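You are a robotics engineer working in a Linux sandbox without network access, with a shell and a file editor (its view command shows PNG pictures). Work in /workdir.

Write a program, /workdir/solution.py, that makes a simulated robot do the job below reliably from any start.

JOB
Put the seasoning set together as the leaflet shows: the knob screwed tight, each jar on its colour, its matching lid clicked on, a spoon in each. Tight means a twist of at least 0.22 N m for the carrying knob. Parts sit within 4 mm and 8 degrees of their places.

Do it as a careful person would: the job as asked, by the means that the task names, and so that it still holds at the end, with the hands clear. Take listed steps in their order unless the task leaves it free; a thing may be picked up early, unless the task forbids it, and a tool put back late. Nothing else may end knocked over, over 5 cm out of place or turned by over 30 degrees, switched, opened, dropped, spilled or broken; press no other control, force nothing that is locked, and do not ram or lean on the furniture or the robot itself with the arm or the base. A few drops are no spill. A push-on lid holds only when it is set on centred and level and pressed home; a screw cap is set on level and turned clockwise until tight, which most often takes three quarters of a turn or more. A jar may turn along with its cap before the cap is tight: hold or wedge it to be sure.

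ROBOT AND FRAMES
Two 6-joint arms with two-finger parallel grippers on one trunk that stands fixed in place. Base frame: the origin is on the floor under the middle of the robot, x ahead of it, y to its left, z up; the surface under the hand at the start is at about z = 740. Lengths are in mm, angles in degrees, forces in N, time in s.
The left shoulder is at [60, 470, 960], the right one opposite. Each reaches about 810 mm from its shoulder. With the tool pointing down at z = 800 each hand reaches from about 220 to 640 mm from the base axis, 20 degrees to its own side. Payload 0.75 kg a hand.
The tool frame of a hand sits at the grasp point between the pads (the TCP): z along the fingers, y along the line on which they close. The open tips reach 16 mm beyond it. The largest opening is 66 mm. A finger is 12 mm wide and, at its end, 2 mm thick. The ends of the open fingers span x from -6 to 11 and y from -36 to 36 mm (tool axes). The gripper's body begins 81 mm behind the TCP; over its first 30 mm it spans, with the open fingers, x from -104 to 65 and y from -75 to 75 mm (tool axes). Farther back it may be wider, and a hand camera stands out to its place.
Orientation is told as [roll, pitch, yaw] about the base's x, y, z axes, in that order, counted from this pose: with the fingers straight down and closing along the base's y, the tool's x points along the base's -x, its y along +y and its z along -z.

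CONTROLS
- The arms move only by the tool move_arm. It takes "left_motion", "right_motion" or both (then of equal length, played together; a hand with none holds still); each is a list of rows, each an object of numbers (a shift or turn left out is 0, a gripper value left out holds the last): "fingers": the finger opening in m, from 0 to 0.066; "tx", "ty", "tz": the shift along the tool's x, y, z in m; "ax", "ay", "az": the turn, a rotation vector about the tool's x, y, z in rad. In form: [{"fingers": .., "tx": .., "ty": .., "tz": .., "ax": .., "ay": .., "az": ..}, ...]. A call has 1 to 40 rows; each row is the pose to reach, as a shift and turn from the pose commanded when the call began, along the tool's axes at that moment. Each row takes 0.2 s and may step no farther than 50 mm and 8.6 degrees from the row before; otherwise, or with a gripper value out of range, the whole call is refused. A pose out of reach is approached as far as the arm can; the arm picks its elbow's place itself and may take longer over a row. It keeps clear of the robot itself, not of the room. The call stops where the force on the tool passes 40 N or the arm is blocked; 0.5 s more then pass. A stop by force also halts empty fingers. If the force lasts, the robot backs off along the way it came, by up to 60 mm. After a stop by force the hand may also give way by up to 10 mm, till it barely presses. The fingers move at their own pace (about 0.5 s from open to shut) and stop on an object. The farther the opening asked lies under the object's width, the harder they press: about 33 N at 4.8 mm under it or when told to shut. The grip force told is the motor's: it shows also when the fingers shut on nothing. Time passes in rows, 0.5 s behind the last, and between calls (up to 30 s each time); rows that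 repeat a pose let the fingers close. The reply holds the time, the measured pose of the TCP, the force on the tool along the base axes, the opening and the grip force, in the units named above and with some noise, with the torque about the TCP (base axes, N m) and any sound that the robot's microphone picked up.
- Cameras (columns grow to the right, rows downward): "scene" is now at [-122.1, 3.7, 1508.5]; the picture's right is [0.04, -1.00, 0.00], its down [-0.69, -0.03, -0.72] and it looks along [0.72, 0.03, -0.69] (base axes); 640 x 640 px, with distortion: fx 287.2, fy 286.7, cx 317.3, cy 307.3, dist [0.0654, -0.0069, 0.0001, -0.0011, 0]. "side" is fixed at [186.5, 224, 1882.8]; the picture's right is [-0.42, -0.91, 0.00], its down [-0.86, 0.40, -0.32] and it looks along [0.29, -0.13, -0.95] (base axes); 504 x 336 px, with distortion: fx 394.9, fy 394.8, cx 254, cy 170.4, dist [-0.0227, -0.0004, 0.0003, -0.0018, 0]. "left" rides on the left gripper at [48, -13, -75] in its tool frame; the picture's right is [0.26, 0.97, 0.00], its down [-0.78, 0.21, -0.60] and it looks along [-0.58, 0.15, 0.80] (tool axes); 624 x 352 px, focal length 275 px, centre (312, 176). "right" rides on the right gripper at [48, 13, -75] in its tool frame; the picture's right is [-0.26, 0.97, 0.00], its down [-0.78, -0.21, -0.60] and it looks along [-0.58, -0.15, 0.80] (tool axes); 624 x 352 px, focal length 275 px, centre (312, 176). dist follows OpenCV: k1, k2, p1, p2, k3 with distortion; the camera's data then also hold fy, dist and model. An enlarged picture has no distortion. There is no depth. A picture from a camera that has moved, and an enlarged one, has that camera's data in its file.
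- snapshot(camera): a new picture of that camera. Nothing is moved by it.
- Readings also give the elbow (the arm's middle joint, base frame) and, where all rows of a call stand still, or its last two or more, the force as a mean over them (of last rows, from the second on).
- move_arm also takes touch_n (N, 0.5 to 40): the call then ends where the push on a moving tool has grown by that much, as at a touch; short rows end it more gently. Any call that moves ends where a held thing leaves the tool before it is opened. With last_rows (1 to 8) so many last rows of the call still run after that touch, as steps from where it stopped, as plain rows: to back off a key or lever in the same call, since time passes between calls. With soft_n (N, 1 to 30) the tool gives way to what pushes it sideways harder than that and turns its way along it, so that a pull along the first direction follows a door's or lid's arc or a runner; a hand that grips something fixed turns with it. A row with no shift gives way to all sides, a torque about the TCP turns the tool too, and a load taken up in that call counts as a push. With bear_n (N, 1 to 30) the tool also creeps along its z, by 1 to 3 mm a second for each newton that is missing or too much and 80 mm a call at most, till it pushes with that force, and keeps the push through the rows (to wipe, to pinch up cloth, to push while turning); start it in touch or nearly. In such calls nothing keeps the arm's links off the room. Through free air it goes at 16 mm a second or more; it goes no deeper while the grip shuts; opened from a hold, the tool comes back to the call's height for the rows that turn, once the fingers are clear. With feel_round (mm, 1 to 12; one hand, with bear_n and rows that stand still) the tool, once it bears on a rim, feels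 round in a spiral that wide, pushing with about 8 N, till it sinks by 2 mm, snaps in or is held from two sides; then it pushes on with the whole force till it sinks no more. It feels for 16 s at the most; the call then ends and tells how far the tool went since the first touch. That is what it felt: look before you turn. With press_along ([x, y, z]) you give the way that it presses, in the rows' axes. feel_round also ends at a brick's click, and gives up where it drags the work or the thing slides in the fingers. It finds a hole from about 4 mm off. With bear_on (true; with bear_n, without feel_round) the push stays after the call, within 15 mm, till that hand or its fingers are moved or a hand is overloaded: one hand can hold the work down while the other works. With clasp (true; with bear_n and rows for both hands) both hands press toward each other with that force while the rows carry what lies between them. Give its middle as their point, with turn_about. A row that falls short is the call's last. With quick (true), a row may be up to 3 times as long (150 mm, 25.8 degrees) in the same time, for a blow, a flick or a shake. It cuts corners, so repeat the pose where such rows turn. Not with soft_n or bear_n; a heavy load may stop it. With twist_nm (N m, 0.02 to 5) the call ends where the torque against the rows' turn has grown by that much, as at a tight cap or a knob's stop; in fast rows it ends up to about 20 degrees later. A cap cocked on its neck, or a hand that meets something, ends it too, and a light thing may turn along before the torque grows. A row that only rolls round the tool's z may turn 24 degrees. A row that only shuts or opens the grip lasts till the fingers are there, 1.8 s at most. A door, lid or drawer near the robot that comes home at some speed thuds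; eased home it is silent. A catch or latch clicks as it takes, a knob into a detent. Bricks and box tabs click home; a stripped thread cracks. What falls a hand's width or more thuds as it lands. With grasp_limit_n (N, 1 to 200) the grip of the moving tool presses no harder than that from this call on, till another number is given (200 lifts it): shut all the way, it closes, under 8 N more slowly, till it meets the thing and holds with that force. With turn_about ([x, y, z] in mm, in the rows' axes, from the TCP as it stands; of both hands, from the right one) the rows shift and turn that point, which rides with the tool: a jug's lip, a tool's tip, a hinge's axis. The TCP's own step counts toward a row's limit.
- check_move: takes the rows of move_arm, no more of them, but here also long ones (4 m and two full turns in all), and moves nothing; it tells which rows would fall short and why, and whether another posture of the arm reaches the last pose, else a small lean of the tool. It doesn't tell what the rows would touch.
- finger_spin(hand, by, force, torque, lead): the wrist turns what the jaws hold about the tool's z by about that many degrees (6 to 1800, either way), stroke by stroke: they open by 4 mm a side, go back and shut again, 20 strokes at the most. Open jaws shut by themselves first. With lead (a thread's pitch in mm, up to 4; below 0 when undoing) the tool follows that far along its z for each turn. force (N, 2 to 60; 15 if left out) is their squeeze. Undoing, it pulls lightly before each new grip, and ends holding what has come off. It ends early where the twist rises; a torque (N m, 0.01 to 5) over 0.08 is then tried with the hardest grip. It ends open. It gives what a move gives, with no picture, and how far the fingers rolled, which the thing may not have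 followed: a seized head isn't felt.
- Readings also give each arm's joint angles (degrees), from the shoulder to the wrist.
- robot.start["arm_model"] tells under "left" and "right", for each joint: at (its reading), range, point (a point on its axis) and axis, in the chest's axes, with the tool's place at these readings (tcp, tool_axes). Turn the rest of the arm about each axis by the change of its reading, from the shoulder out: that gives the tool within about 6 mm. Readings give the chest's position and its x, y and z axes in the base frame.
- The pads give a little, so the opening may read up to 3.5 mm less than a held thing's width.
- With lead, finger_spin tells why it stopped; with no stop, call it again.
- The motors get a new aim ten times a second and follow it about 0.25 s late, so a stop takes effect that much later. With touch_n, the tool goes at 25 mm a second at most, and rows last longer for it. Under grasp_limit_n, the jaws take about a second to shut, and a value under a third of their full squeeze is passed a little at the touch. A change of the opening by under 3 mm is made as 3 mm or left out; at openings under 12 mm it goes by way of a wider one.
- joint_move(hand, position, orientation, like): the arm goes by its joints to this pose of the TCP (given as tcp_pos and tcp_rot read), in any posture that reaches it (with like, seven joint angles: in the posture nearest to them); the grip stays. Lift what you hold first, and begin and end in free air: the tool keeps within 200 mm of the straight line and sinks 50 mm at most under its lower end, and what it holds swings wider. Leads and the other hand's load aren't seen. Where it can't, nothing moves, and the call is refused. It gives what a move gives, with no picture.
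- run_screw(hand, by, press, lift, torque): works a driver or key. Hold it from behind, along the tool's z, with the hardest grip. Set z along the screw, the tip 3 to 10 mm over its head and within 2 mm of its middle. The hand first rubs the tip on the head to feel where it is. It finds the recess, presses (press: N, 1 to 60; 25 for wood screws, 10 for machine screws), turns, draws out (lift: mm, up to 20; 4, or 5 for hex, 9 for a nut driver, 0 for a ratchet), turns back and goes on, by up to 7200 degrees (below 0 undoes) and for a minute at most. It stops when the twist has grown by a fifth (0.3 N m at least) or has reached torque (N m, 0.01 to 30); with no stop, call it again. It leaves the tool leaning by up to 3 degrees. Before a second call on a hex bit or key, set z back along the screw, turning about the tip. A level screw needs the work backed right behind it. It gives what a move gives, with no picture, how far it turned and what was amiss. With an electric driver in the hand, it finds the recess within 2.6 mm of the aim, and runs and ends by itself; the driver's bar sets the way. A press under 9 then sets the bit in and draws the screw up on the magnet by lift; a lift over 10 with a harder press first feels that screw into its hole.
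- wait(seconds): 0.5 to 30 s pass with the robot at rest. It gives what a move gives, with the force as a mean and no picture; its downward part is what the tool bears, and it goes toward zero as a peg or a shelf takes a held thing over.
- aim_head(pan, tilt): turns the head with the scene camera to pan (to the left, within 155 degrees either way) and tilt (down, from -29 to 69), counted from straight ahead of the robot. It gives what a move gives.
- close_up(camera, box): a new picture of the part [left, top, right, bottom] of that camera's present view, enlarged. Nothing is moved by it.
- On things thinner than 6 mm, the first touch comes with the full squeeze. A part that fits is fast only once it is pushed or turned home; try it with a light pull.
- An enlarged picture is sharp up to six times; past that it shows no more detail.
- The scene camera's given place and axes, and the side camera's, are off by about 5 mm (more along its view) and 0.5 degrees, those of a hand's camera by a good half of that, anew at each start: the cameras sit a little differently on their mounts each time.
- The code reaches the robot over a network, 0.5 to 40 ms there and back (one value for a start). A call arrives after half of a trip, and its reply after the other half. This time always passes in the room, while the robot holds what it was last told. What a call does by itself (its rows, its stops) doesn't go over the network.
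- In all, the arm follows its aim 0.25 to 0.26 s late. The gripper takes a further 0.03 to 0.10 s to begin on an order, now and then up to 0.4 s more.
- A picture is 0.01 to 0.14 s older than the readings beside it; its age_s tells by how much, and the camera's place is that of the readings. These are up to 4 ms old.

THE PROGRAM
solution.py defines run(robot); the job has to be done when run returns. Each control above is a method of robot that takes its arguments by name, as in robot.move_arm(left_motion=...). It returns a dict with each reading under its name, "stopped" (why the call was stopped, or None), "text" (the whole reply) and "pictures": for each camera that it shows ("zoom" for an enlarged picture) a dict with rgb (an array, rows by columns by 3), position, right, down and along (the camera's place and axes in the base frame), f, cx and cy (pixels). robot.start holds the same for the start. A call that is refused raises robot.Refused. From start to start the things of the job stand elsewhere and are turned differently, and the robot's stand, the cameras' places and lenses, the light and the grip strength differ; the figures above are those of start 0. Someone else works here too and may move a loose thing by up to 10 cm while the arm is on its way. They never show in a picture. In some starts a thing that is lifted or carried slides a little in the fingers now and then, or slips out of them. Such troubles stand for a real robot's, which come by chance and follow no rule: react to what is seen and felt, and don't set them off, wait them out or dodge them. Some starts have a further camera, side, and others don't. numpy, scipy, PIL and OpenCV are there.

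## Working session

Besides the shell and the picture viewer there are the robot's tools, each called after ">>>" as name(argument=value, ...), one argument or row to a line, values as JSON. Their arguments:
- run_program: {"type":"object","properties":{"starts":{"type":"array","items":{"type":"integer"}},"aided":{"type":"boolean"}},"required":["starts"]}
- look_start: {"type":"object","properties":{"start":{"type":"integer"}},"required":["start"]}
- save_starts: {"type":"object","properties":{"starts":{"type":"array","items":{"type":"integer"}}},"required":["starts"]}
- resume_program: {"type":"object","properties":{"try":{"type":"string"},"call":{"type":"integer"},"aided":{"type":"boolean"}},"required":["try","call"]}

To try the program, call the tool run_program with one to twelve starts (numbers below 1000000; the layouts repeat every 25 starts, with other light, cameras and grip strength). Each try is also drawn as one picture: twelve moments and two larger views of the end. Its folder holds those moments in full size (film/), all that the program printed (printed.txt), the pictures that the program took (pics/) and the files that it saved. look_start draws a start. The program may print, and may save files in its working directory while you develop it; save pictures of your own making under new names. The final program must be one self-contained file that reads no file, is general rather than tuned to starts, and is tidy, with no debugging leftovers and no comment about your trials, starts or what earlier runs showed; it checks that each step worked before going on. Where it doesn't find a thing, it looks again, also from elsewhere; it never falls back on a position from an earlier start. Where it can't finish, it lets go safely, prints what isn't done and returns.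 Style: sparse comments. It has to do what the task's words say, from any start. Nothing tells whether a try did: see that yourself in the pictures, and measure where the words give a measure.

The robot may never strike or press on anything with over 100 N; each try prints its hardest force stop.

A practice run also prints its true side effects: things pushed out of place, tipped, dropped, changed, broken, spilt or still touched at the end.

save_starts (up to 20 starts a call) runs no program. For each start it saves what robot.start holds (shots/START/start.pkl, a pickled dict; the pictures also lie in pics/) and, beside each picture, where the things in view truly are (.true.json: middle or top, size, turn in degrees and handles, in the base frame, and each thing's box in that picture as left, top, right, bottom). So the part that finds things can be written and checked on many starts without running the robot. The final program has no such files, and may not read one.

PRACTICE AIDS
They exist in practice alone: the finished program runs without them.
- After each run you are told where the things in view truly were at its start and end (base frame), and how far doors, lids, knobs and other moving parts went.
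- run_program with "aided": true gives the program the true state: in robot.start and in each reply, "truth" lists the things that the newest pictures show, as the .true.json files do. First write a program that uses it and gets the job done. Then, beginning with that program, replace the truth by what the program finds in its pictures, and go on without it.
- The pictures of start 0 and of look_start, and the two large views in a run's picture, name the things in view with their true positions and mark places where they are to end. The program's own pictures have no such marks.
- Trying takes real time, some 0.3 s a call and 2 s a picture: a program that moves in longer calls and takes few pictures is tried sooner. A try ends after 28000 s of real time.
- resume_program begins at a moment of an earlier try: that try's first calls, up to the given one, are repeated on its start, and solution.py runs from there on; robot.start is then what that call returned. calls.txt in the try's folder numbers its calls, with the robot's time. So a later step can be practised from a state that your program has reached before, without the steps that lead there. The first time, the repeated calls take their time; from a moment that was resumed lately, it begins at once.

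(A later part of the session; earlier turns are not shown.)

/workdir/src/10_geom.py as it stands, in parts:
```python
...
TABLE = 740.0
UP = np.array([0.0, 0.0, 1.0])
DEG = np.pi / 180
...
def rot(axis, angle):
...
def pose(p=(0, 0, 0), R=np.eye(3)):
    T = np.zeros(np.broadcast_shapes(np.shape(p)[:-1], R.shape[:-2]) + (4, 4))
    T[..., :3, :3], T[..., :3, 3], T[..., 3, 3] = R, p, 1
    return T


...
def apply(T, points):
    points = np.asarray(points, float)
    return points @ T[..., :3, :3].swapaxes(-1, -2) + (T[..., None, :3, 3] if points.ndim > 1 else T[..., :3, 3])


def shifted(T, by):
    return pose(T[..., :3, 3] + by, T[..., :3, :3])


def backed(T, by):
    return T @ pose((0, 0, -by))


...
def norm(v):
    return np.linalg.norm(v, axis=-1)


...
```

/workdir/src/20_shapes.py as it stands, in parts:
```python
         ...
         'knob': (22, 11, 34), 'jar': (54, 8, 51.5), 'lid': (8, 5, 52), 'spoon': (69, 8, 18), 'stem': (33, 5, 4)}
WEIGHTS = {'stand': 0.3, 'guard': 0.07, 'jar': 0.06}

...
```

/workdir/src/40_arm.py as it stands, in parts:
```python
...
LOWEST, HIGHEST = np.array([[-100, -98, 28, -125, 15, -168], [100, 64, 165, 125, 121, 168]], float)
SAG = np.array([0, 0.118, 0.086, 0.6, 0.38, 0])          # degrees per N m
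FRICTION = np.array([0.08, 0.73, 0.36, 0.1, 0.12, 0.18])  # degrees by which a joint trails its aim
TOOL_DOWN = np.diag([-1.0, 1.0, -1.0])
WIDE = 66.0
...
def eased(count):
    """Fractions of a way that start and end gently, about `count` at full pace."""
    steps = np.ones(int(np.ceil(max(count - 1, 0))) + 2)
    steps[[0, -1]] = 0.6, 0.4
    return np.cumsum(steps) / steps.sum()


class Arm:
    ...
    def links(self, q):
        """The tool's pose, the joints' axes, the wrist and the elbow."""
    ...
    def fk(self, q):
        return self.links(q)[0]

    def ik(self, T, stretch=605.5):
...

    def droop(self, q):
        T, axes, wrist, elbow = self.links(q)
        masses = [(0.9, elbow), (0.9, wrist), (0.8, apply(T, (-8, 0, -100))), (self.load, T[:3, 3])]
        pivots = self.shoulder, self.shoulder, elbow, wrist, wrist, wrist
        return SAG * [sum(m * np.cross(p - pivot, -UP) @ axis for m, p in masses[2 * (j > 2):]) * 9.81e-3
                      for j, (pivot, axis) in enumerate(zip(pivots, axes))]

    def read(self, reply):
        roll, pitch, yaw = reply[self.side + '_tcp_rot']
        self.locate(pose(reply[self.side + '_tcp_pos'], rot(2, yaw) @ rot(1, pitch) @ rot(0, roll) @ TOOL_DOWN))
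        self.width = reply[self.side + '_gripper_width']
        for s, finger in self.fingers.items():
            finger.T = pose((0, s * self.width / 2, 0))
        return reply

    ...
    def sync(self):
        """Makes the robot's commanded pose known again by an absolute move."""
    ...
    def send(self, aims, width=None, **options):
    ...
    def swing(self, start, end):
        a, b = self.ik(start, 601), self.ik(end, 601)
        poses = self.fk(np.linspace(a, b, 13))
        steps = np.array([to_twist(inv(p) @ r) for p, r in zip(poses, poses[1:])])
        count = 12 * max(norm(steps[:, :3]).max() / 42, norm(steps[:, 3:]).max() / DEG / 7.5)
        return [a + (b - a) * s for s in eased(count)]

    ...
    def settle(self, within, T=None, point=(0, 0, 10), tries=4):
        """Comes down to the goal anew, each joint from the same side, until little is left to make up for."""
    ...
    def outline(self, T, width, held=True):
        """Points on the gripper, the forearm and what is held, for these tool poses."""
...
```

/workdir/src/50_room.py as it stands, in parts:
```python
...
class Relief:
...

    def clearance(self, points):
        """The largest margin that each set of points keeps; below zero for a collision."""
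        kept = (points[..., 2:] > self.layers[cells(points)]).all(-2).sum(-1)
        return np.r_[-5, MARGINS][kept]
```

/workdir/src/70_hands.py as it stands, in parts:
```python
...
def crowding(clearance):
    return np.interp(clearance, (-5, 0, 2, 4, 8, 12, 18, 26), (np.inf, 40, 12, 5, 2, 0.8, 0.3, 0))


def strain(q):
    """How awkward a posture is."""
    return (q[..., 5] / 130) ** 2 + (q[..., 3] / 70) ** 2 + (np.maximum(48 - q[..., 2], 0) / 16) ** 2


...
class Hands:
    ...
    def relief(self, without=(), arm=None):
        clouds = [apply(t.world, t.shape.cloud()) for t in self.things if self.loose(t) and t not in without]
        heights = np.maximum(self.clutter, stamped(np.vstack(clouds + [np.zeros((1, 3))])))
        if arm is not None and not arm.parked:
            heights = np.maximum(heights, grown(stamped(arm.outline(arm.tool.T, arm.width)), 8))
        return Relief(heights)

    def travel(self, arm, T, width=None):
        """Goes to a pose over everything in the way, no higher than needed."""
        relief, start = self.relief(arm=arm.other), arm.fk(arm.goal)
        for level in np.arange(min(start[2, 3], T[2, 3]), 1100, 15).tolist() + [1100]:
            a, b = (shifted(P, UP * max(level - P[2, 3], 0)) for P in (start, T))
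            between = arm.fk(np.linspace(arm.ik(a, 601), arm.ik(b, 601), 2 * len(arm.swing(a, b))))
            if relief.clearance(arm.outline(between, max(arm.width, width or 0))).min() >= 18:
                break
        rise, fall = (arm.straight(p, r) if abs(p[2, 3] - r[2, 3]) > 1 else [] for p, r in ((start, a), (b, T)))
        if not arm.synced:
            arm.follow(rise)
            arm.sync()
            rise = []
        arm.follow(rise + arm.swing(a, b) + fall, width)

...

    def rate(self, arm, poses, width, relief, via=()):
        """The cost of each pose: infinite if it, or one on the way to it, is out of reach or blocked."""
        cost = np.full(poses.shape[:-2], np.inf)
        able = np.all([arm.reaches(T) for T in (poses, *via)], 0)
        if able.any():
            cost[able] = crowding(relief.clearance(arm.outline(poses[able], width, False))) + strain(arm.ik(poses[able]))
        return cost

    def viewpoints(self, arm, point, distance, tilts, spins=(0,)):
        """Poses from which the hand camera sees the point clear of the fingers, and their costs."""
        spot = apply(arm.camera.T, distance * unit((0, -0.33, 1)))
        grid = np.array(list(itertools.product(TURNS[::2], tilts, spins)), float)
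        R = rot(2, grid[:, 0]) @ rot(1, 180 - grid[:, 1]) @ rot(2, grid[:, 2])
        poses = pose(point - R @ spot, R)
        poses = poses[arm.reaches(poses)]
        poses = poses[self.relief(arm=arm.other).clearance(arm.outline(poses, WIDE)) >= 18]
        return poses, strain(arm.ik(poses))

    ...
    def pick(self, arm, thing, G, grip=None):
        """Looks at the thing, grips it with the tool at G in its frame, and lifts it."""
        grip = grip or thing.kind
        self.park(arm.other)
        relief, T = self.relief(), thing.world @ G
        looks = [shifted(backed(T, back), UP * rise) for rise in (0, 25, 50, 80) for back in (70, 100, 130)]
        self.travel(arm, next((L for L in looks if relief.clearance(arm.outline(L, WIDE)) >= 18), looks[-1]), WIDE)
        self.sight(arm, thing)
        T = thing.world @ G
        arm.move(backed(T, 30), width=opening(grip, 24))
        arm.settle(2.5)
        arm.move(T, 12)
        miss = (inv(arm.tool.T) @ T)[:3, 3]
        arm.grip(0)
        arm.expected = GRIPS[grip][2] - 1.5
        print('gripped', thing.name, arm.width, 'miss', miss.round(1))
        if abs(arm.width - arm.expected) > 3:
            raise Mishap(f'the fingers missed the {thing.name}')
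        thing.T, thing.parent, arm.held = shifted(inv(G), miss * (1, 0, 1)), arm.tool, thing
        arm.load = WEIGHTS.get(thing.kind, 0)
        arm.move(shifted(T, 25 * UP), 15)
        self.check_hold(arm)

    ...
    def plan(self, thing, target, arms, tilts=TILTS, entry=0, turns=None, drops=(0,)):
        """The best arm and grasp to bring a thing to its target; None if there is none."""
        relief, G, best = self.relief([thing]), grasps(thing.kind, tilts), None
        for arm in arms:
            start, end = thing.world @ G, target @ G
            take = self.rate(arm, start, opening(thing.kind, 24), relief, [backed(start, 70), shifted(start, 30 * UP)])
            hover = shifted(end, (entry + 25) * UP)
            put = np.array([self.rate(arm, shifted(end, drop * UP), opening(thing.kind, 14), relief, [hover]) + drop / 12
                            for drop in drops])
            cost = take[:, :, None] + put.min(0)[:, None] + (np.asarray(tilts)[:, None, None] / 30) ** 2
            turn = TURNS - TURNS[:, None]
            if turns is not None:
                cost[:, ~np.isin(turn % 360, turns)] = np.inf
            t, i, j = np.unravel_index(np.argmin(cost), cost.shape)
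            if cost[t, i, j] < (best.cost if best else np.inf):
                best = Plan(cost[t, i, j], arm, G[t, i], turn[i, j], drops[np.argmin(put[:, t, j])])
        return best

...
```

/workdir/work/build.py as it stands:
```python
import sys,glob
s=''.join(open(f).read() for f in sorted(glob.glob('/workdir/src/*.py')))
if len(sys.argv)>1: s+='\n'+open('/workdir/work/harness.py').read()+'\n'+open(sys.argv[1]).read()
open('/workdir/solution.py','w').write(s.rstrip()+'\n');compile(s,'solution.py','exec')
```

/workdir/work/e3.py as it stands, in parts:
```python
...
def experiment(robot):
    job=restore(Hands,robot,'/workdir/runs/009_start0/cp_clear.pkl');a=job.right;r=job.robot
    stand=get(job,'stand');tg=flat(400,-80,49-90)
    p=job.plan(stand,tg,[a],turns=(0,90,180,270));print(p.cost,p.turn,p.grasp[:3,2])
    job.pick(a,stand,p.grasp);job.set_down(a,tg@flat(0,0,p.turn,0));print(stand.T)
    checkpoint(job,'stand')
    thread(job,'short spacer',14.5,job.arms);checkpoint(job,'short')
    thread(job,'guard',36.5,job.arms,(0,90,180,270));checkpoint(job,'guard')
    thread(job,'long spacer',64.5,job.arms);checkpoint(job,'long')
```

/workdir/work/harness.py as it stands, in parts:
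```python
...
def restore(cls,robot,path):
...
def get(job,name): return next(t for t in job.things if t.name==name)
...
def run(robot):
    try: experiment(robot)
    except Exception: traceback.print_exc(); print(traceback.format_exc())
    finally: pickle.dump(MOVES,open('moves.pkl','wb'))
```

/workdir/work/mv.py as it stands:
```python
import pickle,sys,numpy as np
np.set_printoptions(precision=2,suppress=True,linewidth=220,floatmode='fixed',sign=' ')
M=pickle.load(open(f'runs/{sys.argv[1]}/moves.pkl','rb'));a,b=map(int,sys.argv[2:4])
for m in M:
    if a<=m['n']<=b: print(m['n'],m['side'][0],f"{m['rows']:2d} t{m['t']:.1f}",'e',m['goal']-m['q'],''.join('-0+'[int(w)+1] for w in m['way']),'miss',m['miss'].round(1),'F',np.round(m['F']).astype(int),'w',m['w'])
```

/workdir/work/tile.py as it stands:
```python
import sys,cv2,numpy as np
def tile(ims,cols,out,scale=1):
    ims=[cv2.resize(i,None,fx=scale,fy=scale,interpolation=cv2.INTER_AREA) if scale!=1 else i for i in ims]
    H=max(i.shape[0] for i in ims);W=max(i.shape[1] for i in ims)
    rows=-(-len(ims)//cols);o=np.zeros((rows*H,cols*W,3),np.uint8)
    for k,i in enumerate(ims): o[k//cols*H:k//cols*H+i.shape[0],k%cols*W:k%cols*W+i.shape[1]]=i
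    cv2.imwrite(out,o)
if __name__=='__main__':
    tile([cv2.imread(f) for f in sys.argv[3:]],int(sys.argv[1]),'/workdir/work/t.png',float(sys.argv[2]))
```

>>> resume_program(
  try="009_start0",
  call=99,
  aided=true,
)

```text
start 0: the program ran to its end; ended at 149 s after 9 calls; force stops 1, the hardest at 40 N; side effects: cruet base is still touched; picture: runs/011_start0/film.png
truly, at the start (base frame, mm): seasoning stand base middle [511.0, -15.0, 815.0], turned -89.0 degrees; short spacer middle [308.0, -146.0, 751.0], turned -127.0 degrees; jar guard middle [517.0, 187.0, 754.0], turned -4.0 degrees; long spacer middle [343.0, -76.0, 775.0], turned 94.0 degrees; red spoon jar middle [432.0, -365.0, 775.0], turned 132.0 degrees; stopper spoon middle [563.0, 540.0, 755.0], turned -12.0 degrees; yellow spoon jar middle [343.0, 2.0, 775.0], turned 177.0 degrees; stopper spoon middle [420.0, 459.0, 756.0], turned 104.0 degrees; green spoon jar middle [683.0, -83.0, 775.0], turned -24.0 degrees; stopper spoon middle [633.0, 348.0, 756.0], turned -24.0 degrees; blue spoon jar middle [622.0, -203.0, 775.0], turned -167.0 degrees; stopper spoon middle [675.0, 294.0, 755.0], turned -111.0 degrees; carrying knob middle [375.0, 78.0, 756.0], turned -19.0 degrees; red jar lid middle [525.0, -178.0, 747.0], turned 104.0 degrees; yellow jar lid middle [331.0, -388.0, 747.0], turned -106.0 degrees; green jar lid middle [637.0, -342.0, 747.0], turned 119.0 degrees
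truly, at the end (base frame, mm): seasoning stand base middle [500.0, -22.0, 815.0], turned -88.0 degrees; short spacer middle [490.0, -281.0, 751.0], turned -158.0 degrees; jar guard middle [517.0, 187.0, 754.0], turned -4.0 degrees; long spacer middle [288.0, -243.0, 775.0], turned 75.0 degrees; red spoon jar middle [432.0, -365.0, 775.0], turned 132.0 degrees; stopper spoon middle [563.0, 540.0, 755.0], turned -12.0 degrees; yellow spoon jar middle [541.0, -368.0, 775.0], turned 131.0 degrees; stopper spoon middle [420.0, 459.0, 756.0], turned 104.0 degrees; green spoon jar middle [683.0, -83.0, 775.0], turned -24.0 degrees; stopper spoon middle [633.0, 348.0, 756.0], turned -24.0 degrees; blue spoon jar middle [622.0, -203.0, 775.0], turned -167.0 degrees; stopper spoon middle [675.0, 294.0, 755.0], turned -111.0 degrees; carrying knob middle [466.0, -460.0, 756.0], turned -23.0 degrees; red jar lid middle [525.0, -178.0, 747.0], turned 104.0 degrees; yellow jar lid middle [331.0, -388.0, 747.0], turned -106.0 degrees; green jar lid middle [637.0, -342.0, 747.0], turned 119.0 degrees
0.7194376060499774 0.0 [-0.17  0.3  -0.94]
[101] sight stand [0.89]
gripped stand 7.4 miss [ 0.9 -2.1  3.7]
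[107] hold stand [0.93] [ 0.4 -0.7  0.4 -0.6 -0.2 -0.4]
[108] STOP stopped in row 3 (right hand): the force on the tool passed its limit at 40 N (the readings are from after the stop); the commanded pose is now the measured one
Traceback (most recent call last):
  File "solution.py", line 1086, in run
    try: experiment(robot)
         ~~~~~~~~~~^^^^^^^
  File "solution.py", line 1105, in experiment
    job.pick(a,stand,p.grasp);job.set_down(a,tg@flat(0,0,p.turn,0));print(stand.T)
                              ~~~~~~~~~~~~^^^^^^^^^^^^^^^^^^^^^^^^^
  File "solution.py", line 943, in set_down
    self.travel(arm, shifted(T, 20 * UP))
    ~~~~~~~~~~~^^^^^^^^^^^^^^^^^^^^^^^^^^
  File "solution.py", line 803, in travel
    arm.follow(rise + arm.swing(a, b) + fall, width)
    ~~~~~~~~~~^^^^^^^^^^^^^^^^^^^^^^^^^^^^^^^^^^^^^^
  File "solution.py", line 629, in follow
    raise Mishap(f'the {self.side} arm was stopped: {stopped}')
<run_path>.Mishap: the right arm was stopped: stopped in row 3 (right hand): the force on the tool passed its limit at 40 N (the readings are from after the stop); the commanded pose is now the measured one
Traceback (most recent call last):
  File "solution.py", line 1086, in run
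    try: experiment(robot)
         ~~~~~~~~~~^^^^^^^
  File "solution.py", line 1105, in experiment
    job.pick(a,stand,p.grasp);job.set_down(a,tg@flat(0,0,p.turn,0));print(stand.T)
                              ~~~~~~~~~~~~^^^^^^^^^^^^^^^^^^^^^^^^^
  File "solution.py", line 943, in set_down
    self.travel(arm, shifted(T, 20 * UP))
    ~~~~~~~~~~~^^^^^^^^^^^^^^^^^^^^^^^^^^
  File "solution.py", line 803, in travel
    arm.follow(rise + arm.swing(a, b) + fall, width)
    ~~~~~~~~~~^^^^^^^^^^^^^^^^^^^^^^^^^^^^^^^^^^^^^^
  File "solution.py", line 629, in follow
    raise Mishap(f'the {self.side} arm was stopped: {stopped}')
<run_path>.Mishap: the right arm was stopped: stopped in row 3 (right hand): the force on the tool passed its limit at 40 N (the readings are from after the stop); the commanded pose is now the measured one
```

```bash
cd /workdir; python3 work/mv.py 011_start0 35 200; ls runs/011_start0/film; python3 work/tile.py 2 0.8 runs/011_start0/n0*.jpg $(ls runs/011_start0/film/* | tail -2)
```

```text
100 r 21 t142.4 e [-0.37  0.57 -0.56  0.34  0.37 -0.46] +++--+ miss [-2.40  1.80  3.20] F [ 0 -1  3] w 65.9
102 r  3 t143.6 e [-0.24  0.26  0.21  0.23 -0.44 -0.33] -+-+-- miss [-1.40  1.10  3.70] F [-11 -12  -1] w 31.8
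103 r  4 t144.9 e [-0.26  0.20  0.32  0.22 -0.50 -0.31] -+-+-- miss [-1.50  1.60  3.70] F [-12 -12   1] w 31.8
104 r  1 t145.8 e [-0.12  0.16  0.44 -0.12 -0.38 -0.01] -+-+-- miss [-0.60  1.80  4.10] F [-5 -6  2] w 7.4
105 r  1 t146.6 e [-0.11  0.14  0.49 -0.13 -0.40  0.00] -+-+-- miss [-0.50  1.80  4.10] F [-6 -6  1] w 7.4
106 r  3 t147.7 e [-0.10 -0.91 -0.18  0.09  0.10 -0.25] ---++- miss [ -1.80  -0.70 -11.20] F [  3   4 -11] w 7.4
108 r  9 t148.9 e [ 0.00  0.00  0.00  0.00  0.00  0.00] --++-- miss [ 0.00  0.00  0.00] F [ -8 -10  -2] w 7.4
00_136s.png
01_136s.png
02_136s.png
03_144s.png
04_144s.png
05_144s.png
06_144s.png
07_144s.png
08_144s.png
09_149s.png
10_149s.png
11_149s.png
```

View /workdir/work/t.png

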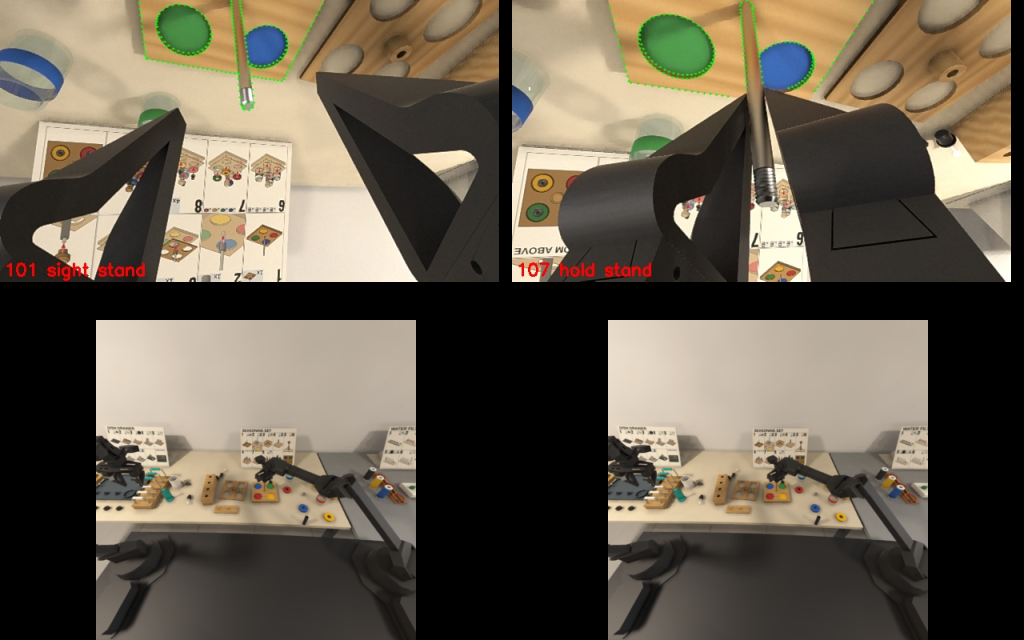

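```bash
cd /workdir && python3 - <<'E'
s=open('src/40_arm.py').read()
a=s.index('    def droop(');b=s.index('    def read(')
s=s[:a]+'''    def droop(self, q):
        T, axes, wrist, elbow = self.links(q)
        pivots = self.shoulder, self.shoulder, elbow, wrist, wrist, wrist

        def torques(point):
            return np.array([np.cross(UP, point - pivot) @ axis for pivot, axis in zip(pivots, axes)]) * 9.81e-3

        own = 0.9 * (torques(elbow) + torques(wrist)) * (0, 1, 1, 0, 0, 0) + 0.8 * torques(apply(T, (-8, 0, -100)))
        return SAG * own + GIVE * self.load * torques(T[:3, 3])

'''+s[b:]
s=s.replace('''SAG = np.array([0, 0.118, 0.086, 0.6, 0.38, 0])          # degrees per N m
''','''SAG = np.array([0, 0.118, 0.086, 0.6, 0.38, 0])           # degrees per N m of the arm's own weight
GIVE = np.array([0, 0.27, 0.25, 2.0, 1.0, 0])             # degrees per N m of a load
''')
s=s.replace('''        count = 12 * max(norm(steps[:, :3]).max() / 42, norm(steps[:, 3:]).max() / DEG / 7.5)
        return [a + (b - a) * s for s in eased(count)]''','''        count = 12 * max(norm(steps[:, :3]).max() / 42, norm(steps[:, 3:]).max() / DEG / 7.5, abs(b[2] - a[2]) / 100)
        return [a + (b - a) * s for s in eased(count * (1 + 3 * self.load))]''')
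open('src/40_arm.py','w').write(s)
s=open('src/50_room.py').read()
s=s.replace('''    def clearance(self, points):''','''    def open(self, points):
        """Whether the points keep well away from everything, the table included."""
        return (self.clearance(points) >= 18) & (points[..., 2].min(-1) > TABLE + 17)

    def clearance(self, points):''')
open('src/50_room.py','w').write(s)
s=open('src/70_hands.py').read()
s=s.replace("if relief.clearance(arm.outline(between, max(arm.width, width or 0))).min() >= 18:","if relief.open(arm.outline(between, max(arm.width, width or 0))).all():")
s=s.replace("self.relief(arm=arm.other).clearance(arm.outline(poses, WIDE)) >= 18]","self.relief(arm=arm.other).open(arm.outline(poses, WIDE))]")
s=s.replace("relief.clearance(arm.outline(L, WIDE)) >= 18)","relief.open(arm.outline(L, WIDE)))")
open('src/70_hands.py','w').write(s)
s=open('src/20_shapes.py').read()
s=s.replace("'stand': 0.3,","'stand': 0.45,")
open('src/20_shapes.py','w').write(s)
s=open('work/harness.py').read()
s=s.replace("traceback.print_exc(); print(traceback.format_exc())","print(traceback.format_exc()[-900:])")
open('work/harness.py','w').write(s)
E
sed -i "s/a=job.right;r=job.robot$/a=job.right;r=job.robot;a.bias*=0/" work/e3.py; python3 work/build.py work/e3.py
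```

```text
(no output)
```

>>> resume_program(
  try="009_start0",
  call=99,
  aided=true,
)

```text
start 0: the program ran to its end; ended at 149 s after 9 calls; force stops 1, the hardest at 40 N; side effects: cruet base is still touched; picture: runs/012_start0/film.png
truly, at the start (base frame, mm): seasoning stand base middle [511.0, -15.0, 815.0], turned -89.0 degrees; short spacer middle [308.0, -146.0, 751.0], turned -127.0 degrees; jar guard middle [517.0, 187.0, 754.0], turned -4.0 degrees; long spacer middle [343.0, -76.0, 775.0], turned 94.0 degrees; red spoon jar middle [432.0, -365.0, 775.0], turned 132.0 degrees; stopper spoon middle [563.0, 540.0, 755.0], turned -12.0 degrees; yellow spoon jar middle [343.0, 2.0, 775.0], turned 177.0 degrees; stopper spoon middle [420.0, 459.0, 756.0], turned 104.0 degrees; green spoon jar middle [683.0, -83.0, 775.0], turned -24.0 degrees; stopper spoon middle [633.0, 348.0, 756.0], turned -24.0 degrees; blue spoon jar middle [622.0, -203.0, 775.0], turned -167.0 degrees; stopper spoon middle [675.0, 294.0, 755.0], turned -111.0 degrees; carrying knob middle [375.0, 78.0, 756.0], turned -19.0 degrees; red jar lid middle [525.0, -178.0, 747.0], turned 104.0 degrees; yellow jar lid middle [331.0, -388.0, 747.0], turned -106.0 degrees; green jar lid middle [637.0, -342.0, 747.0], turned 119.0 degrees
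truly, at the end (base frame, mm): seasoning stand base middle [506.0, -20.0, 816.0], turned -89.0 degrees; short spacer middle [490.0, -281.0, 751.0], turned -158.0 degrees; jar guard middle [517.0, 187.0, 754.0], turned -4.0 degrees; long spacer middle [288.0, -243.0, 775.0], turned 75.0 degrees; red spoon jar middle [432.0, -365.0, 775.0], turned 132.0 degrees; stopper spoon middle [563.0, 540.0, 755.0], turned -12.0 degrees; yellow spoon jar middle [541.0, -368.0, 775.0], turned 131.0 degrees; stopper spoon middle [420.0, 459.0, 756.0], turned 104.0 degrees; green spoon jar middle [683.0, -83.0, 775.0], turned -24.0 degrees; stopper spoon middle [633.0, 348.0, 756.0], turned -24.0 degrees; blue spoon jar middle [622.0, -203.0, 775.0], turned -167.0 degrees; stopper spoon middle [675.0, 294.0, 755.0], turned -111.0 degrees; carrying knob middle [466.0, -460.0, 756.0], turned -23.0 degrees; red jar lid middle [525.0, -178.0, 747.0], turned 104.0 degrees; yellow jar lid middle [331.0, -388.0, 747.0], turned -106.0 degrees; green jar lid middle [637.0, -342.0, 747.0], turned 119.0 degrees
0.7194376060499774 0.0 [-0.17  0.3  -0.94]
[101] sight stand [0.9]
gripped stand 7.4 miss [ 1.4 -1.1  3.6]
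[107] hold stand [0.94] [ 0.6 -1.5  0.1 -0.7 -0.2 -0.1]
[108] STOP stopped in row 3 (right hand): the force on the tool passed its limit at 40 N (the readings are from after the stop); the commanded pose is now the measured one
recent call last):
  File "solution.py", line 1094, in run
    try: experiment(robot)
         ~~~~~~~~~~^^^^^^^
  File "solution.py", line 1113, in experiment
    job.pick(a,stand,p.grasp);job.set_down(a,tg@flat(0,0,p.turn,0));print(stand.T)
                              ~~~~~~~~~~~~^^^^^^^^^^^^^^^^^^^^^^^^^
  File "solution.py", line 951, in set_down
    self.travel(arm, shifted(T, 20 * UP))
    ~~~~~~~~~~~^^^^^^^^^^^^^^^^^^^^^^^^^^
  File "solution.py", line 811, in travel
    arm.follow(rise + arm.swing(a, b) + fall, width)
    ~~~~~~~~~~^^^^^^^^^^^^^^^^^^^^^^^^^^^^^^^^^^^^^^
  File "solution.py", line 633, in follow
    raise Mishap(f'the {self.side} arm was stopped: {stopped}')
<run_path>.Mishap: the right arm was stopped: stopped in row 3 (right hand): the force on the tool passed its limit at 40 N (the readings are from after the stop); the commanded pose is now the measured one
```

```bash
cd /workdir && python3 work/mv.py 012_start0 35 200; python3 - <<'E'
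s=open('src/70_hands.py').read()
s=s.replace('''def strain(q):
    """How awkward a posture is."""
    return (q[..., 5] / 130) ** 2 + (q[..., 3] / 70) ** 2 + (np.maximum(48 - q[..., 2], 0) / 16) ** 2
''','''def strain(q, load=0.0):
    """How awkward a posture is. With the elbow nearly straight, friction reads as a large force."""
    return (q[..., 5] / 130) ** 2 + (q[..., 3] / 70) ** 2 + (np.maximum(58 + 50 * load - q[..., 2], 0) / 14) ** 2
''')
s=s.replace("def rate(self, arm, poses, width, relief, via=()):","def rate(self, arm, poses, width, relief, via=(), load=0.0):")
s=s.replace("            cost[able] = crowding(relief.clearance(arm.outline(poses[able], width, False))) + strain(arm.ik(poses[able]))","            cost[able] = crowding(relief.clearance(arm.outline(poses[able], width, False)))\n            cost[able] += strain(arm.ik(poses[able]), load)")
s=s.replace("[backed(start, 70), shifted(start, 30 * UP)])","[backed(start, 70), shifted(start, 30 * UP)], WEIGHTS.get(thing.kind, 0))")
open('src/70_hands.py','w').write(s)
E
python3 work/build.py work/e3.py
```

```text
100 r 21 t142.4 e [-0.20  0.37 -0.48  0.06  0.26 -0.20] +++--+ miss [-1.80  0.90  1.30] F [ 2  2  4] w 65.9
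102 r  3 t143.6 e [-0.10 -0.02  0.53  0.03 -0.62 -0.10] -+-+-- miss [-0.60  0.60  2.40] F [-12 -12  -1] w 31.8
103 r  4 t144.9 e [-0.11  0.06  0.62  0.01 -0.71  0.04] -+-+-- miss [-0.50  1.00  3.80] F [-12 -12   1] w 31.8
104 r  1 t145.9 e [-0.01  0.03  0.57  0.23 -0.38 -0.06] -+-+-- miss [ 1.30  0.40  3.60] F [-4 -4  3] w 7.4
105 r  1 t146.6 e [-0.01  0.03  0.57  0.23 -0.38 -0.06] -+-+-- miss [ 1.30  0.40  3.60] F [-4 -5  2] w 7.4
106 r  3 t147.7 e [ 0.03 -1.08  0.18  0.10  0.24 -0.19] ---++- miss [  0.30  -0.70 -10.70] F [  8   8 -14] w 7.4
108 r 19 t149.0 e [ 0.00  0.00  0.00  0.00  0.00  0.00] --++-- miss [ 0.00  0.00  0.00] F [-14 -15  -6] w 7.4
```

>>> resume_program(
  try="009_start0",
  call=99,
  aided=true,
)

```text
start 0: the program ran to its end; ended at 213 s after 54 calls; force stops 0; side effects: cruet guard is still touched; picture: runs/013_start0/film.png
truly, at the start (base frame, mm): seasoning stand base middle [511.0, -15.0, 815.0], turned -89.0 degrees; short spacer middle [308.0, -146.0, 751.0], turned -127.0 degrees; jar guard middle [517.0, 187.0, 754.0], turned -4.0 degrees; long spacer middle [343.0, -76.0, 775.0], turned 94.0 degrees; red spoon jar middle [432.0, -365.0, 775.0], turned 132.0 degrees; stopper spoon middle [563.0, 540.0, 755.0], turned -12.0 degrees; yellow spoon jar middle [343.0, 2.0, 775.0], turned 177.0 degrees; stopper spoon middle [420.0, 459.0, 756.0], turned 104.0 degrees; green spoon jar middle [683.0, -83.0, 775.0], turned -24.0 degrees; stopper spoon middle [633.0, 348.0, 756.0], turned -24.0 degrees; blue spoon jar middle [622.0, -203.0, 775.0], turned -167.0 degrees; stopper spoon middle [675.0, 294.0, 755.0], turned -111.0 degrees; carrying knob middle [375.0, 78.0, 756.0], turned -19.0 degrees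; red jar lid middle [525.0, -178.0, 747.0], turned 104.0 degrees; yellow jar lid middle [331.0, -388.0, 747.0], turned -106.0 degrees; green jar lid middle [637.0, -342.0, 747.0], turned 119.0 degrees
truly, at the end (base frame, mm): seasoning stand base middle [402.0, -81.0, 815.0], turned -131.0 degrees; short spacer middle [403.0, -81.0, 769.0], turned -124.0 degrees; jar guard middle [401.0, -83.0, 904.0], turned -41.0 degrees; long spacer middle [288.0, -243.0, 775.0], turned 75.0 degrees; red spoon jar middle [432.0, -365.0, 775.0], turned 132.0 degrees; stopper spoon middle [563.0, 540.0, 755.0], turned -12.0 degrees; yellow spoon jar middle [541.0, -368.0, 775.0], turned 131.0 degrees; stopper spoon middle [420.0, 459.0, 756.0], turned 104.0 degrees; green spoon jar middle [683.0, -83.0, 775.0], turned -24.0 degrees; stopper spoon middle [633.0, 348.0, 756.0], turned -24.0 degrees; blue spoon jar middle [622.0, -203.0, 775.0], turned -167.0 degrees; stopper spoon middle [675.0, 294.0, 755.0], turned -111.0 degrees; carrying knob middle [466.0, -460.0, 756.0], turned -23.0 degrees; red jar lid middle [525.0, -178.0, 747.0], turned 104.0 degrees; yellow jar lid middle [331.0, -388.0, 747.0], turned -106.0 degrees; green jar lid middle [637.0, -342.0, 747.0], turned 119.0 degrees
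2.8870597081068397 -90.0 [-0.42  0.42 -0.81]
[101] sight stand [0.92]
gripped stand 7.4 miss [1.4 1.7 2. ]
[107] hold stand [0.93] [ 0.5 -0.7  0.5 -0.6 -0.3  0.3]
[[ -0.66   0.75   0.   401.91]
 [ -0.75  -0.66   0.   -79.74]
 [  0.     0.     1.   740.  ]
 [  0.     0.     0.     1.  ]]
== checkpoint stand call 112 t=156.2 real=27 incalls=25
short spacer 4.13693479060976 right 7.5 40 [-0.  0. -1.]
[114] sight short spacer [0.68]
gripped short spacer 16.6 miss [ 0.1 -0.8  0.9]
[120] hold short spacer [0.8] [-1.1  0.1 -3.   0.  -2.1  0. ]
[124] measure short spacer [0.87, 0.7] [ 0.6 -0.9 -0.6  0.3  0.   0.1]
[124] measure short spacer [0.92, 0.73] [ 0.6 -0.9 -0.6  0.3  0.   0.1]
[127] measure short spacer [0.88, 0.6] [ 0.4 -1.  -1.1  0.3  0.6 -0.1]
[127] measure short spacer [0.93, 0.69] [ 0.4 -1.  -1.1  0.3  0.6 -0.1]
off [-0.12  0.19]
in [ 0.46 -0.17  0.32]
down [0.2  0.34 2.52]
== checkpoint short call 133 t=183.9 real=67 incalls=65
guard 1.7172535673435498 left -270.0 0 [ 0.43 -0.18 -0.88]
[136] sight guard [0.95]
gripped guard 19.6 miss [0.4 1.  1.5]
[142] hold guard [0.91] [-1.   0.4 -0.1 -0.   0.1  0.1]
[146] measure guard [0.91, 0.82] [ 1.6  0.9 -0.7  0.5 -0.2  0.4]
[146] measure guard [0.94, 0.66, 0.92] [ 1.6  0.9 -0.7  0.5 -0.2  0.4]
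[152] measure guard [0.92, 0.82] [-0.7 -1.7 -0.5  0.5 -0.3 -0. ]
[152] measure guard [0.91, 0.64, 0.92] [-0.7 -1.7 -0.5  0.5 -0.3 -0. ]
off [ 0.13 -0.27]
in [ 1.15 -2.74 11.02]
Traceback (most recent call last):
  File "solution.py", line 1095, in run
    try: experiment(robot)
         ~~~~~~~~~~^^^^^^^
  File "solution.py", line 1117, in experiment
    thread(job,'guard',36.5,job.arms,(0,90,180,270));checkpoint(job,'guard')
    ~~~~~~^^^^^^^^^^^^^^^^^^^^^^^^^^^^^^^^^^^^^^^^^^
  File "solution.py", line 1105, in thread
    if a.miss()[2]>5: raise Mishap('blocked')
                      ^^^^^^^^^^^^^^^^^^^^^^^
<run_path>.Mishap: blocked
```

```bash
cd /workdir && python3 work/mv.py 013_start0 106 200; python3 work/tile.py 2 0.9 runs/013_start0/n0127*.jpg runs/013_start0/n0152*.jpg
```

```text
106 r  3 t147.1 e [ 0.01 -0.55  0.51  0.19  0.00 -0.39] ----++ miss [ 1.40  0.80 -2.60] F [  5   6 -11] w 7.4
108 r 21 t152.2 e [ 0.04  0.45 -0.16  0.17  0.18  0.31] +++--+ miss [ 0.50  0.20  3.40] F [ 0 -2 -2] w 7.4
109 r  4 t153.5 e [ 0.04  0.39  0.28 -0.02 -0.23  0.52] +++--+ miss [ 1.50  1.00  5.00] F [ 0  1  1] w 7.4
110 r  1 t154.2 e [-0.00 -0.04  0.10 -0.20 -0.30  0.09] 000000 miss [-0.10 -0.60 -0.10] F [-1 -1 -4] w 7.4
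111 r  1 t155.1 e [-0.01 -0.08  0.07 -0.14 -0.06  0.01] 000000 miss [-0.20  0.10 -0.50] F [ 0 -2 -2] w 21.5
112 r  3 t156.2 e [ 0.01 -0.07 -0.05 -0.01  0.10  0.30] 0--++- miss [-0.20 -0.00 -0.90] F [ 1  0 -6] w 21.5
113 r 15 t160.3 e [ 0.04  0.07  0.25 -0.27 -0.26  0.39] -+++-- miss [ 0.50  0.80  1.70] F [ 1  1  3] w 65.9
115 r  3 t161.5 e [-0.05  0.12  0.14  0.03 -0.29 -0.11] -+++-- miss [ 0.10  0.40  1.60] F [ 1  1  3] w 41.8
116 r  4 t162.8 e [-0.07  0.07  0.07 -0.07 -0.17  0.13] -+++-- miss [-0.20  0.70  0.90] F [ 2  2  3] w 41.8
117 r  1 t163.8 e [-0.02  0.04  0.02 -0.20 -0.10  0.36] -+++-- miss [-0.30  0.60  0.50] F [ 2  2  7] w 16.6
118 r  1 t164.5 e [-0.02  0.04  0.02 -0.20 -0.10  0.36] -+++-- miss [-0.30  0.60  0.50] F [ 3  2  7] w 16.6
119 r  3 t165.6 e [ 0.01 -0.10 -0.07 -0.12  0.14  0.27] ---++- miss [-0.40  0.10 -1.10] F [ 1  0 -5] w 16.6
121 r 10 t168.2 e [-0.12  0.37 -0.84  0.04  0.55  0.22] ++-++- miss [-1.70 -0.50 -1.00] F [ -9 -10  -3] w 16.6
122 l 18 t172.4 e [ 0.12  0.01 -0.20 -0.50 -0.07  0.72] -+---- miss [-1.10  0.70 -1.50] F [-4  6  1] w 65.9
125 r  4 t173.9 e [-0.07 -0.07  0.30  0.14 -0.31  0.27] -+++-- miss [-0.00  0.30  0.90] F [ 1  2  3] w 16.6
128 r  4 t175.4 e [ 0.14  0.12 -0.15 -0.21  0.19  0.49] -+++-- miss [ 0.50 -0.30  0.30] F [-2 -2  2] w 16.6
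129 r  6 t177.2 e [ 0.10  0.44 -0.30 -0.27  0.25  0.36] -+++-- miss [ 0.20  0.10  2.50] F [ 2  2  3] w 16.6
130 r  1 t177.9 e [-0.01 -0.05  0.07  0.02 -0.12 -0.02] 000000 miss [-0.10 -0.10 -0.10] F [-1 -1 -3] w 16.6
131 r  1 t178.6 e [-0.01 -0.01  0.03  0.00 -0.01 -0.01] 000000 miss [-0.00  0.10 -0.00] F [ 6  7 -1] w 30.7
132 r  3 t179.7 e [ 0.03  0.23 -0.79 -0.09  0.64  0.17] 0--0++ miss [-1.00 -1.20 -1.80] F [ 2  2 -6] w 30.7
133 l 18 t183.9 e [ 0.36  0.30  0.04 -0.00 -0.13  0.04] +-++++ miss [-0.10 -1.70  1.60] F [ 7  2  1] w 65.9
134 r 22 t189.1 e [-0.38  0.40 -0.03  0.24  0.04 -0.04] --+-+- miss [-0.20  1.00  1.60] F [ 6 -2  2] w 65.9
135 l 15 t192.7 e [ 0.14 -0.15  0.33 -0.57 -0.23  0.92] -+-+-- miss [ 0.80 -1.00  0.30] F [-7  4  4] w 65.9
137 l  3 t193.9 e [ 0.09  0.12 -0.07 -0.44  0.02  0.30] ++---+ miss [-0.20 -0.30  0.70] F [-6  3  3] w 45.9
138 l  4 t195.2 e [ 0.09  0.25 -0.16  0.16  0.00 -0.12] ++-+-- miss [-0.70 -0.70  1.50] F [-6  4  4] w 45.9
139 l  1 t196.1 e [ 0.06  0.16  0.04 -0.00 -0.02 -0.09] ++-+-- miss [ 0.40 -0.80  1.70] F [-7  5  2] w 19.6
140 l  1 t196.8 e [ 0.06  0.15  0.08 -0.01 -0.04 -0.08] ++-+-- miss [ 0.50 -0.90  1.70] F [-8  4  2] w 19.6
141 l  3 t198.1 e [ 0.02 -0.22  0.11 -0.45 -0.33  0.38] +-+-++ miss [-0.50  0.90 -2.00] F [ 9 -5 -7] w 19.6
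143 l 16 t202.0 e [ 0.01  0.35 -0.33  0.18  0.33 -0.05] -+--++ miss [-0.50 -0.40  2.30] F [-11  14  -3] w 19.6
144 r 14 t205.4 e [ 0.02 -0.51 -0.20  0.02  0.53 -0.33] +++--+ miss [ 0.30  0.60 -3.90] F [ 1  0  4] w 65.9
147 l  4 t207.0 e [ 0.03 -0.15  0.07 -0.12  0.09  0.14] -++--+ miss [ 0.30 -0.40 -1.10] F [ 2 -3  2] w 19.6
148 l  4 t208.3 e [-0.23 -0.10  0.32  0.43 -0.20 -0.45] -++--+ miss [ 1.40  0.30  0.80] F [ 3 -4  2] w 19.6
149 l  4 t209.6 e [ 0.16 -0.08 -1.02 -0.31  0.75  0.27] -++--+ miss [-1.50  0.90 -6.70] F [ 7 -8  1] w 19.6
150 l  4 t210.9 e [ 0.01 -0.02  0.51 -0.14 -0.38  0.19] -++--+ miss [ 0.50 -0.50  2.60] F [ 4 -7  1] w 19.6
153 l  4 t212.6 e [ 0.07  0.58  0.72 -0.09 -0.26  0.07] -++--+ miss [ 0.80 -2.30 11.00] F [ 6 -9  9] w 19.6
```

View /workdir/work/t.png

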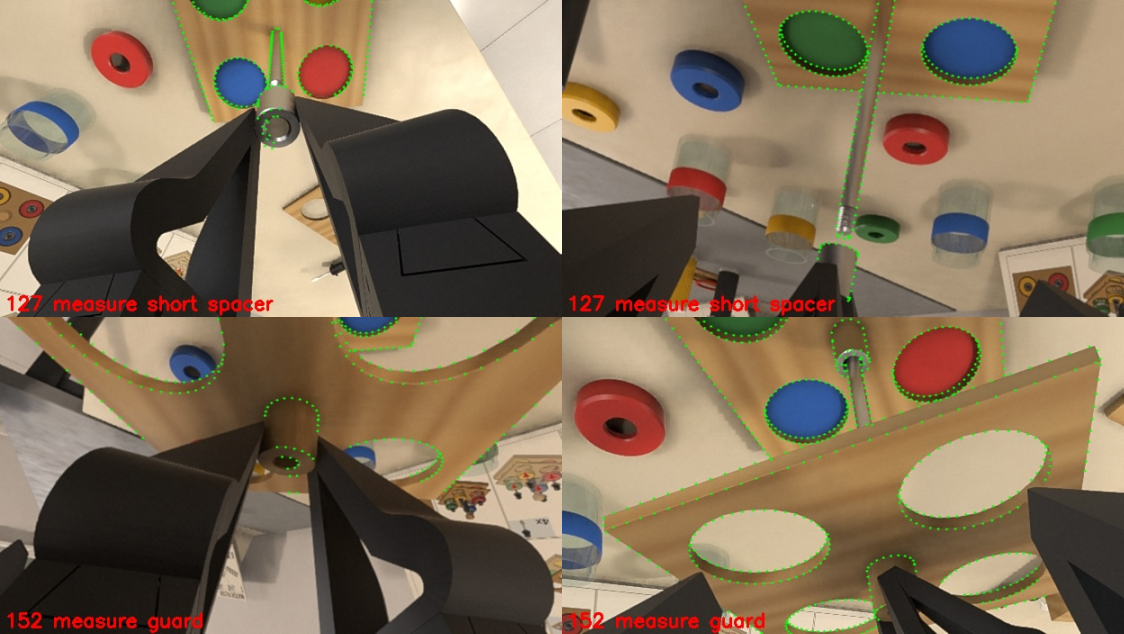

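```bash
cd /workdir && cat > work/e2.py <<'E'
def experiment(robot):
    job=restore(Hands,robot,'/workdir/runs/009_start0/cp_clear.pkl');a=job.right;r=job.robot
    job.travel(a,pose((380,-100,920),rot(2,49)@TOOL_DOWN));a.sync()
    out=open('out.txt','w')
    Rr=rot(2,49)
    def show(tag):
        qa=a.ik(a.aim);q=a.q-a.offset
        print(f'{tag:6s}','aim-q',qa-q,'p',((a.fk(q)[:3,3]-A[:3,3])@Rr).round(1),np.delete(r.last['right_joint angles'],2),file=out,flush=True)
    A=a.aim.copy()
    def jm(aim):
        turn = Rotation.from_matrix(aim[:3, :3] @ TOOL_DOWN).as_euler('xyz', degrees=True)
        a.read(r.joint_move(hand='right',position=aim[:3,3].tolist(),orientation=turn.tolist()));a.aim=aim
    for k in range(5): a.settle(9,a.fk(a.goal),tries=1);show('A')
    for k in range(5): a.send([shifted(A,UP*z) for z in (25,25,15,6,0)]);show('E')
    for k in range(8): a.send([shifted(A,UP*z+Rr[:,0]*.4*k) for z in (25,25,15,6,0)]);show('B')
    for k in range(4): a.send([shifted(A,UP*z) for z in (25,25,18,12,8,5,3,1.5,.5,0)]);show('C')
    for k in range(5): a.send([shifted(A,UP*25)]);jm(shifted(A,Rr[:,0]*.4*k));show('D')
E
python3 work/build.py work/e2.py
```

```text
(no output)
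```

>>> resume_program(
  try="009_start0",
  call=99,
)

```text
start 0: the program ran to its end; ended at 186 s after 34 calls; force stops 0; side effects: none; picture: runs/014_start0/film.png
truly, at the start (base frame, mm): seasoning stand base middle [511.0, -15.0, 815.0], turned -89.0 degrees; short spacer middle [308.0, -146.0, 751.0], turned -127.0 degrees; jar guard middle [517.0, 187.0, 754.0], turned -4.0 degrees; long spacer middle [343.0, -76.0, 775.0], turned 94.0 degrees; red spoon jar middle [432.0, -365.0, 775.0], turned 132.0 degrees; stopper spoon middle [563.0, 540.0, 755.0], turned -12.0 degrees; yellow spoon jar middle [343.0, 2.0, 775.0], turned 177.0 degrees; stopper spoon middle [420.0, 459.0, 756.0], turned 104.0 degrees; green spoon jar middle [683.0, -83.0, 775.0], turned -24.0 degrees; stopper spoon middle [633.0, 348.0, 756.0], turned -24.0 degrees; blue spoon jar middle [622.0, -203.0, 775.0], turned -167.0 degrees; stopper spoon middle [675.0, 294.0, 755.0], turned -111.0 degrees; carrying knob middle [375.0, 78.0, 756.0], turned -19.0 degrees; red jar lid middle [525.0, -178.0, 747.0], turned 104.0 degrees; yellow jar lid middle [331.0, -388.0, 747.0], turned -106.0 degrees; green jar lid middle [637.0, -342.0, 747.0], turned 119.0 degrees
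truly, at the end (base frame, mm): seasoning stand base middle [511.0, -15.0, 815.0], turned -89.0 degrees; short spacer middle [490.0, -281.0, 751.0], turned -158.0 degrees; jar guard middle [517.0, 187.0, 754.0], turned -4.0 degrees; long spacer middle [288.0, -243.0, 775.0], turned 75.0 degrees; red spoon jar middle [432.0, -365.0, 775.0], turned 132.0 degrees; stopper spoon middle [563.0, 540.0, 755.0], turned -12.0 degrees; yellow spoon jar middle [541.0, -368.0, 775.0], turned 131.0 degrees; stopper spoon middle [420.0, 459.0, 756.0], turned 104.0 degrees; green spoon jar middle [683.0, -83.0, 775.0], turned -24.0 degrees; stopper spoon middle [633.0, 348.0, 756.0], turned -24.0 degrees; blue spoon jar middle [622.0, -203.0, 775.0], turned -167.0 degrees; stopper spoon middle [675.0, 294.0, 755.0], turned -111.0 degrees; carrying knob middle [466.0, -460.0, 756.0], turned -23.0 degrees; red jar lid middle [525.0, -178.0, 747.0], turned 104.0 degrees; yellow jar lid middle [331.0, -388.0, 747.0], turned -106.0 degrees; green jar lid middle [637.0, -342.0, 747.0], turned 119.0 degrees
```

```bash
cd /workdir && cat runs/014_start0/out.txt
```

```text
A      aim-q [-0.21 -0.5  -0.22  0.02 -0.21 -0.12] p [-4.6  0.4 -9.1] [48.5 28.4 75.6  1.7 75.9  1.3]
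A      aim-q [-0.25 -0.5  -0.31  0.03 -0.01 -0.16] p [-4.4  0.7 -9.6] [48.5 28.4 75.8  1.7 75.7  1.4]
A      aim-q [-0.15 -0.44 -0.12 -0.06  0.23  0.07] p [-2.6  0.1 -8.1] [48.5 28.4 75.5  1.7 75.4  1.3]
A      aim-q [-0.16 -0.44 -0.76  0.02  0.47  0.04] p [ -4.8  -0.1 -11.4] [48.5 28.4 76.2  1.7 75.2  1.2]
A      aim-q [-0.25 -0.41 -0.32  0.03  0.1   0.04] p [-3.9  0.7 -8.9] [48.5 28.4 75.7  1.7 75.5  1.2]
E      aim-q [-0.05 -0.41 -0.43  0.04 -0.07  0.06] p [-2.5  0.3 -5.8] [48.5 28.4 75.1  1.7 76.   1.2]
E      aim-q [-0.09 -0.42 -0.12  0.05 -0.17  0.02] p [-1.4  0.6 -4.3] [48.5 28.4 74.8  1.7 76.1  1.2]
E      aim-q [-0.05 -0.47 -0.26  0.04 -0.08  0.07] p [-1.8  0.3 -5.4] [48.5 28.4 75.   1.7 76.   1.2]
E      aim-q [-0.06 -0.49  0.06  0.05 -0.19  0.05] p [-0.6  0.4 -3.9] [48.5 28.4 74.7  1.7 76.   1.2]
E      aim-q [-0.07 -0.41 -0.28  0.04 -0.02  0.05] p [-1.6  0.4 -5. ] [48.5 28.4 75.   1.7 76.   1.2]
B      aim-q [-0.07 -0.41 -0.29  0.04 -0.    0.05] p [-1.6  0.4 -5.1] [48.5 28.4 75.   1.7 75.9  1.2]
B      aim-q [-0.06 -0.33 -0.24  0.05 -0.04 -0.05] p [-1.   0.4 -4.1] [48.5 28.4 74.7  1.7 76.1  1.2]
B      aim-q [-0.09 -0.26 -0.16  0.05 -0.19 -0.08] p [-0.7  0.6 -3.1] [48.5 28.4 74.6  1.7 76.2  1.3]
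B      aim-q [-0.09 -0.36  0.09  0.05 -0.24 -0.09] p [ 0.6  0.6 -2.7] [48.5 28.6 74.2  1.7 76.3  1.3]
B      aim-q [-0.09 -0.3  -0.11  0.05 -0.2  -0.08] p [ 0.2  0.6 -3.2] [48.5 28.6 74.3  1.7 76.3  1.3]
B      aim-q [-0.09 -0.23 -0.45  0.05 -0.04 -0.07] p [-0.3  0.6 -4.3] [48.5 28.6 74.5  1.7 76.2  1.3]
B      aim-q [-0.08 -0.45  0.1   0.05 -0.26 -0.07] p [ 1.7  0.5 -3.4] [48.5 28.9 73.8  1.7 76.4  1.3]
B      aim-q [-0.07 -0.34  0.03  0.05 -0.19 -0.06] p [ 2.1  0.5 -2.9] [48.5 28.9 73.7  1.7 76.5  1.3]
C      aim-q [-0.08 -0.87 -0.01  0.04 -0.22 -0.06] p [-1.3  0.5 -7.6] [48.5 28.9 74.7  1.7 76.1  1.3]
C      aim-q [-0.04 -0.92 -0.19  0.03 -0.1  -0.03] p [-1.8  0.3 -8.9] [48.5 28.8 75.   1.6 75.9  1.2]
C      aim-q [-0.05 -0.73 -0.26  0.03 -0.12 -0.03] p [-2.   0.3 -7.6] [48.5 28.7 75.   1.6 76.   1.2]
C      aim-q [-0.06 -0.72 -0.1   0.04 -0.09 -0.05] p [-1.2  0.4 -6.7] [48.5 28.6 74.9  1.6 75.9  1.2]
D      aim-q [-0.05 -0.66 -0.14  0.04 -0.11 -0.04] p [-1.4  0.3 -6.4] [48.5 28.6 74.8  1.6 76.   1.2]
D      aim-q [-0.02 -0.53 -0.13  0.04 -0.15 -0.01] p [-1.   0.  -5.3] [48.5 28.6 74.7  1.6 76.1  1.2]
D      aim-q [-0.02 -0.51 -0.11  0.04 -0.19 -0.01] p [-0.6  0.1 -5. ] [48.5 28.6 74.6  1.6 76.2  1.2]
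D      aim-q [-0.03 -0.41 -0.02  0.05 -0.18 -0.02] p [ 0.3  0.1 -3.7] [48.5 28.6 74.4  1.6 76.2  1.2]
D      aim-q [-0.04 -0.22 -0.16  0.05 -0.12 -0.03] p [ 0.3  0.2 -2.8] [48.5 28.6 74.2  1.6 76.3  1.2]
```

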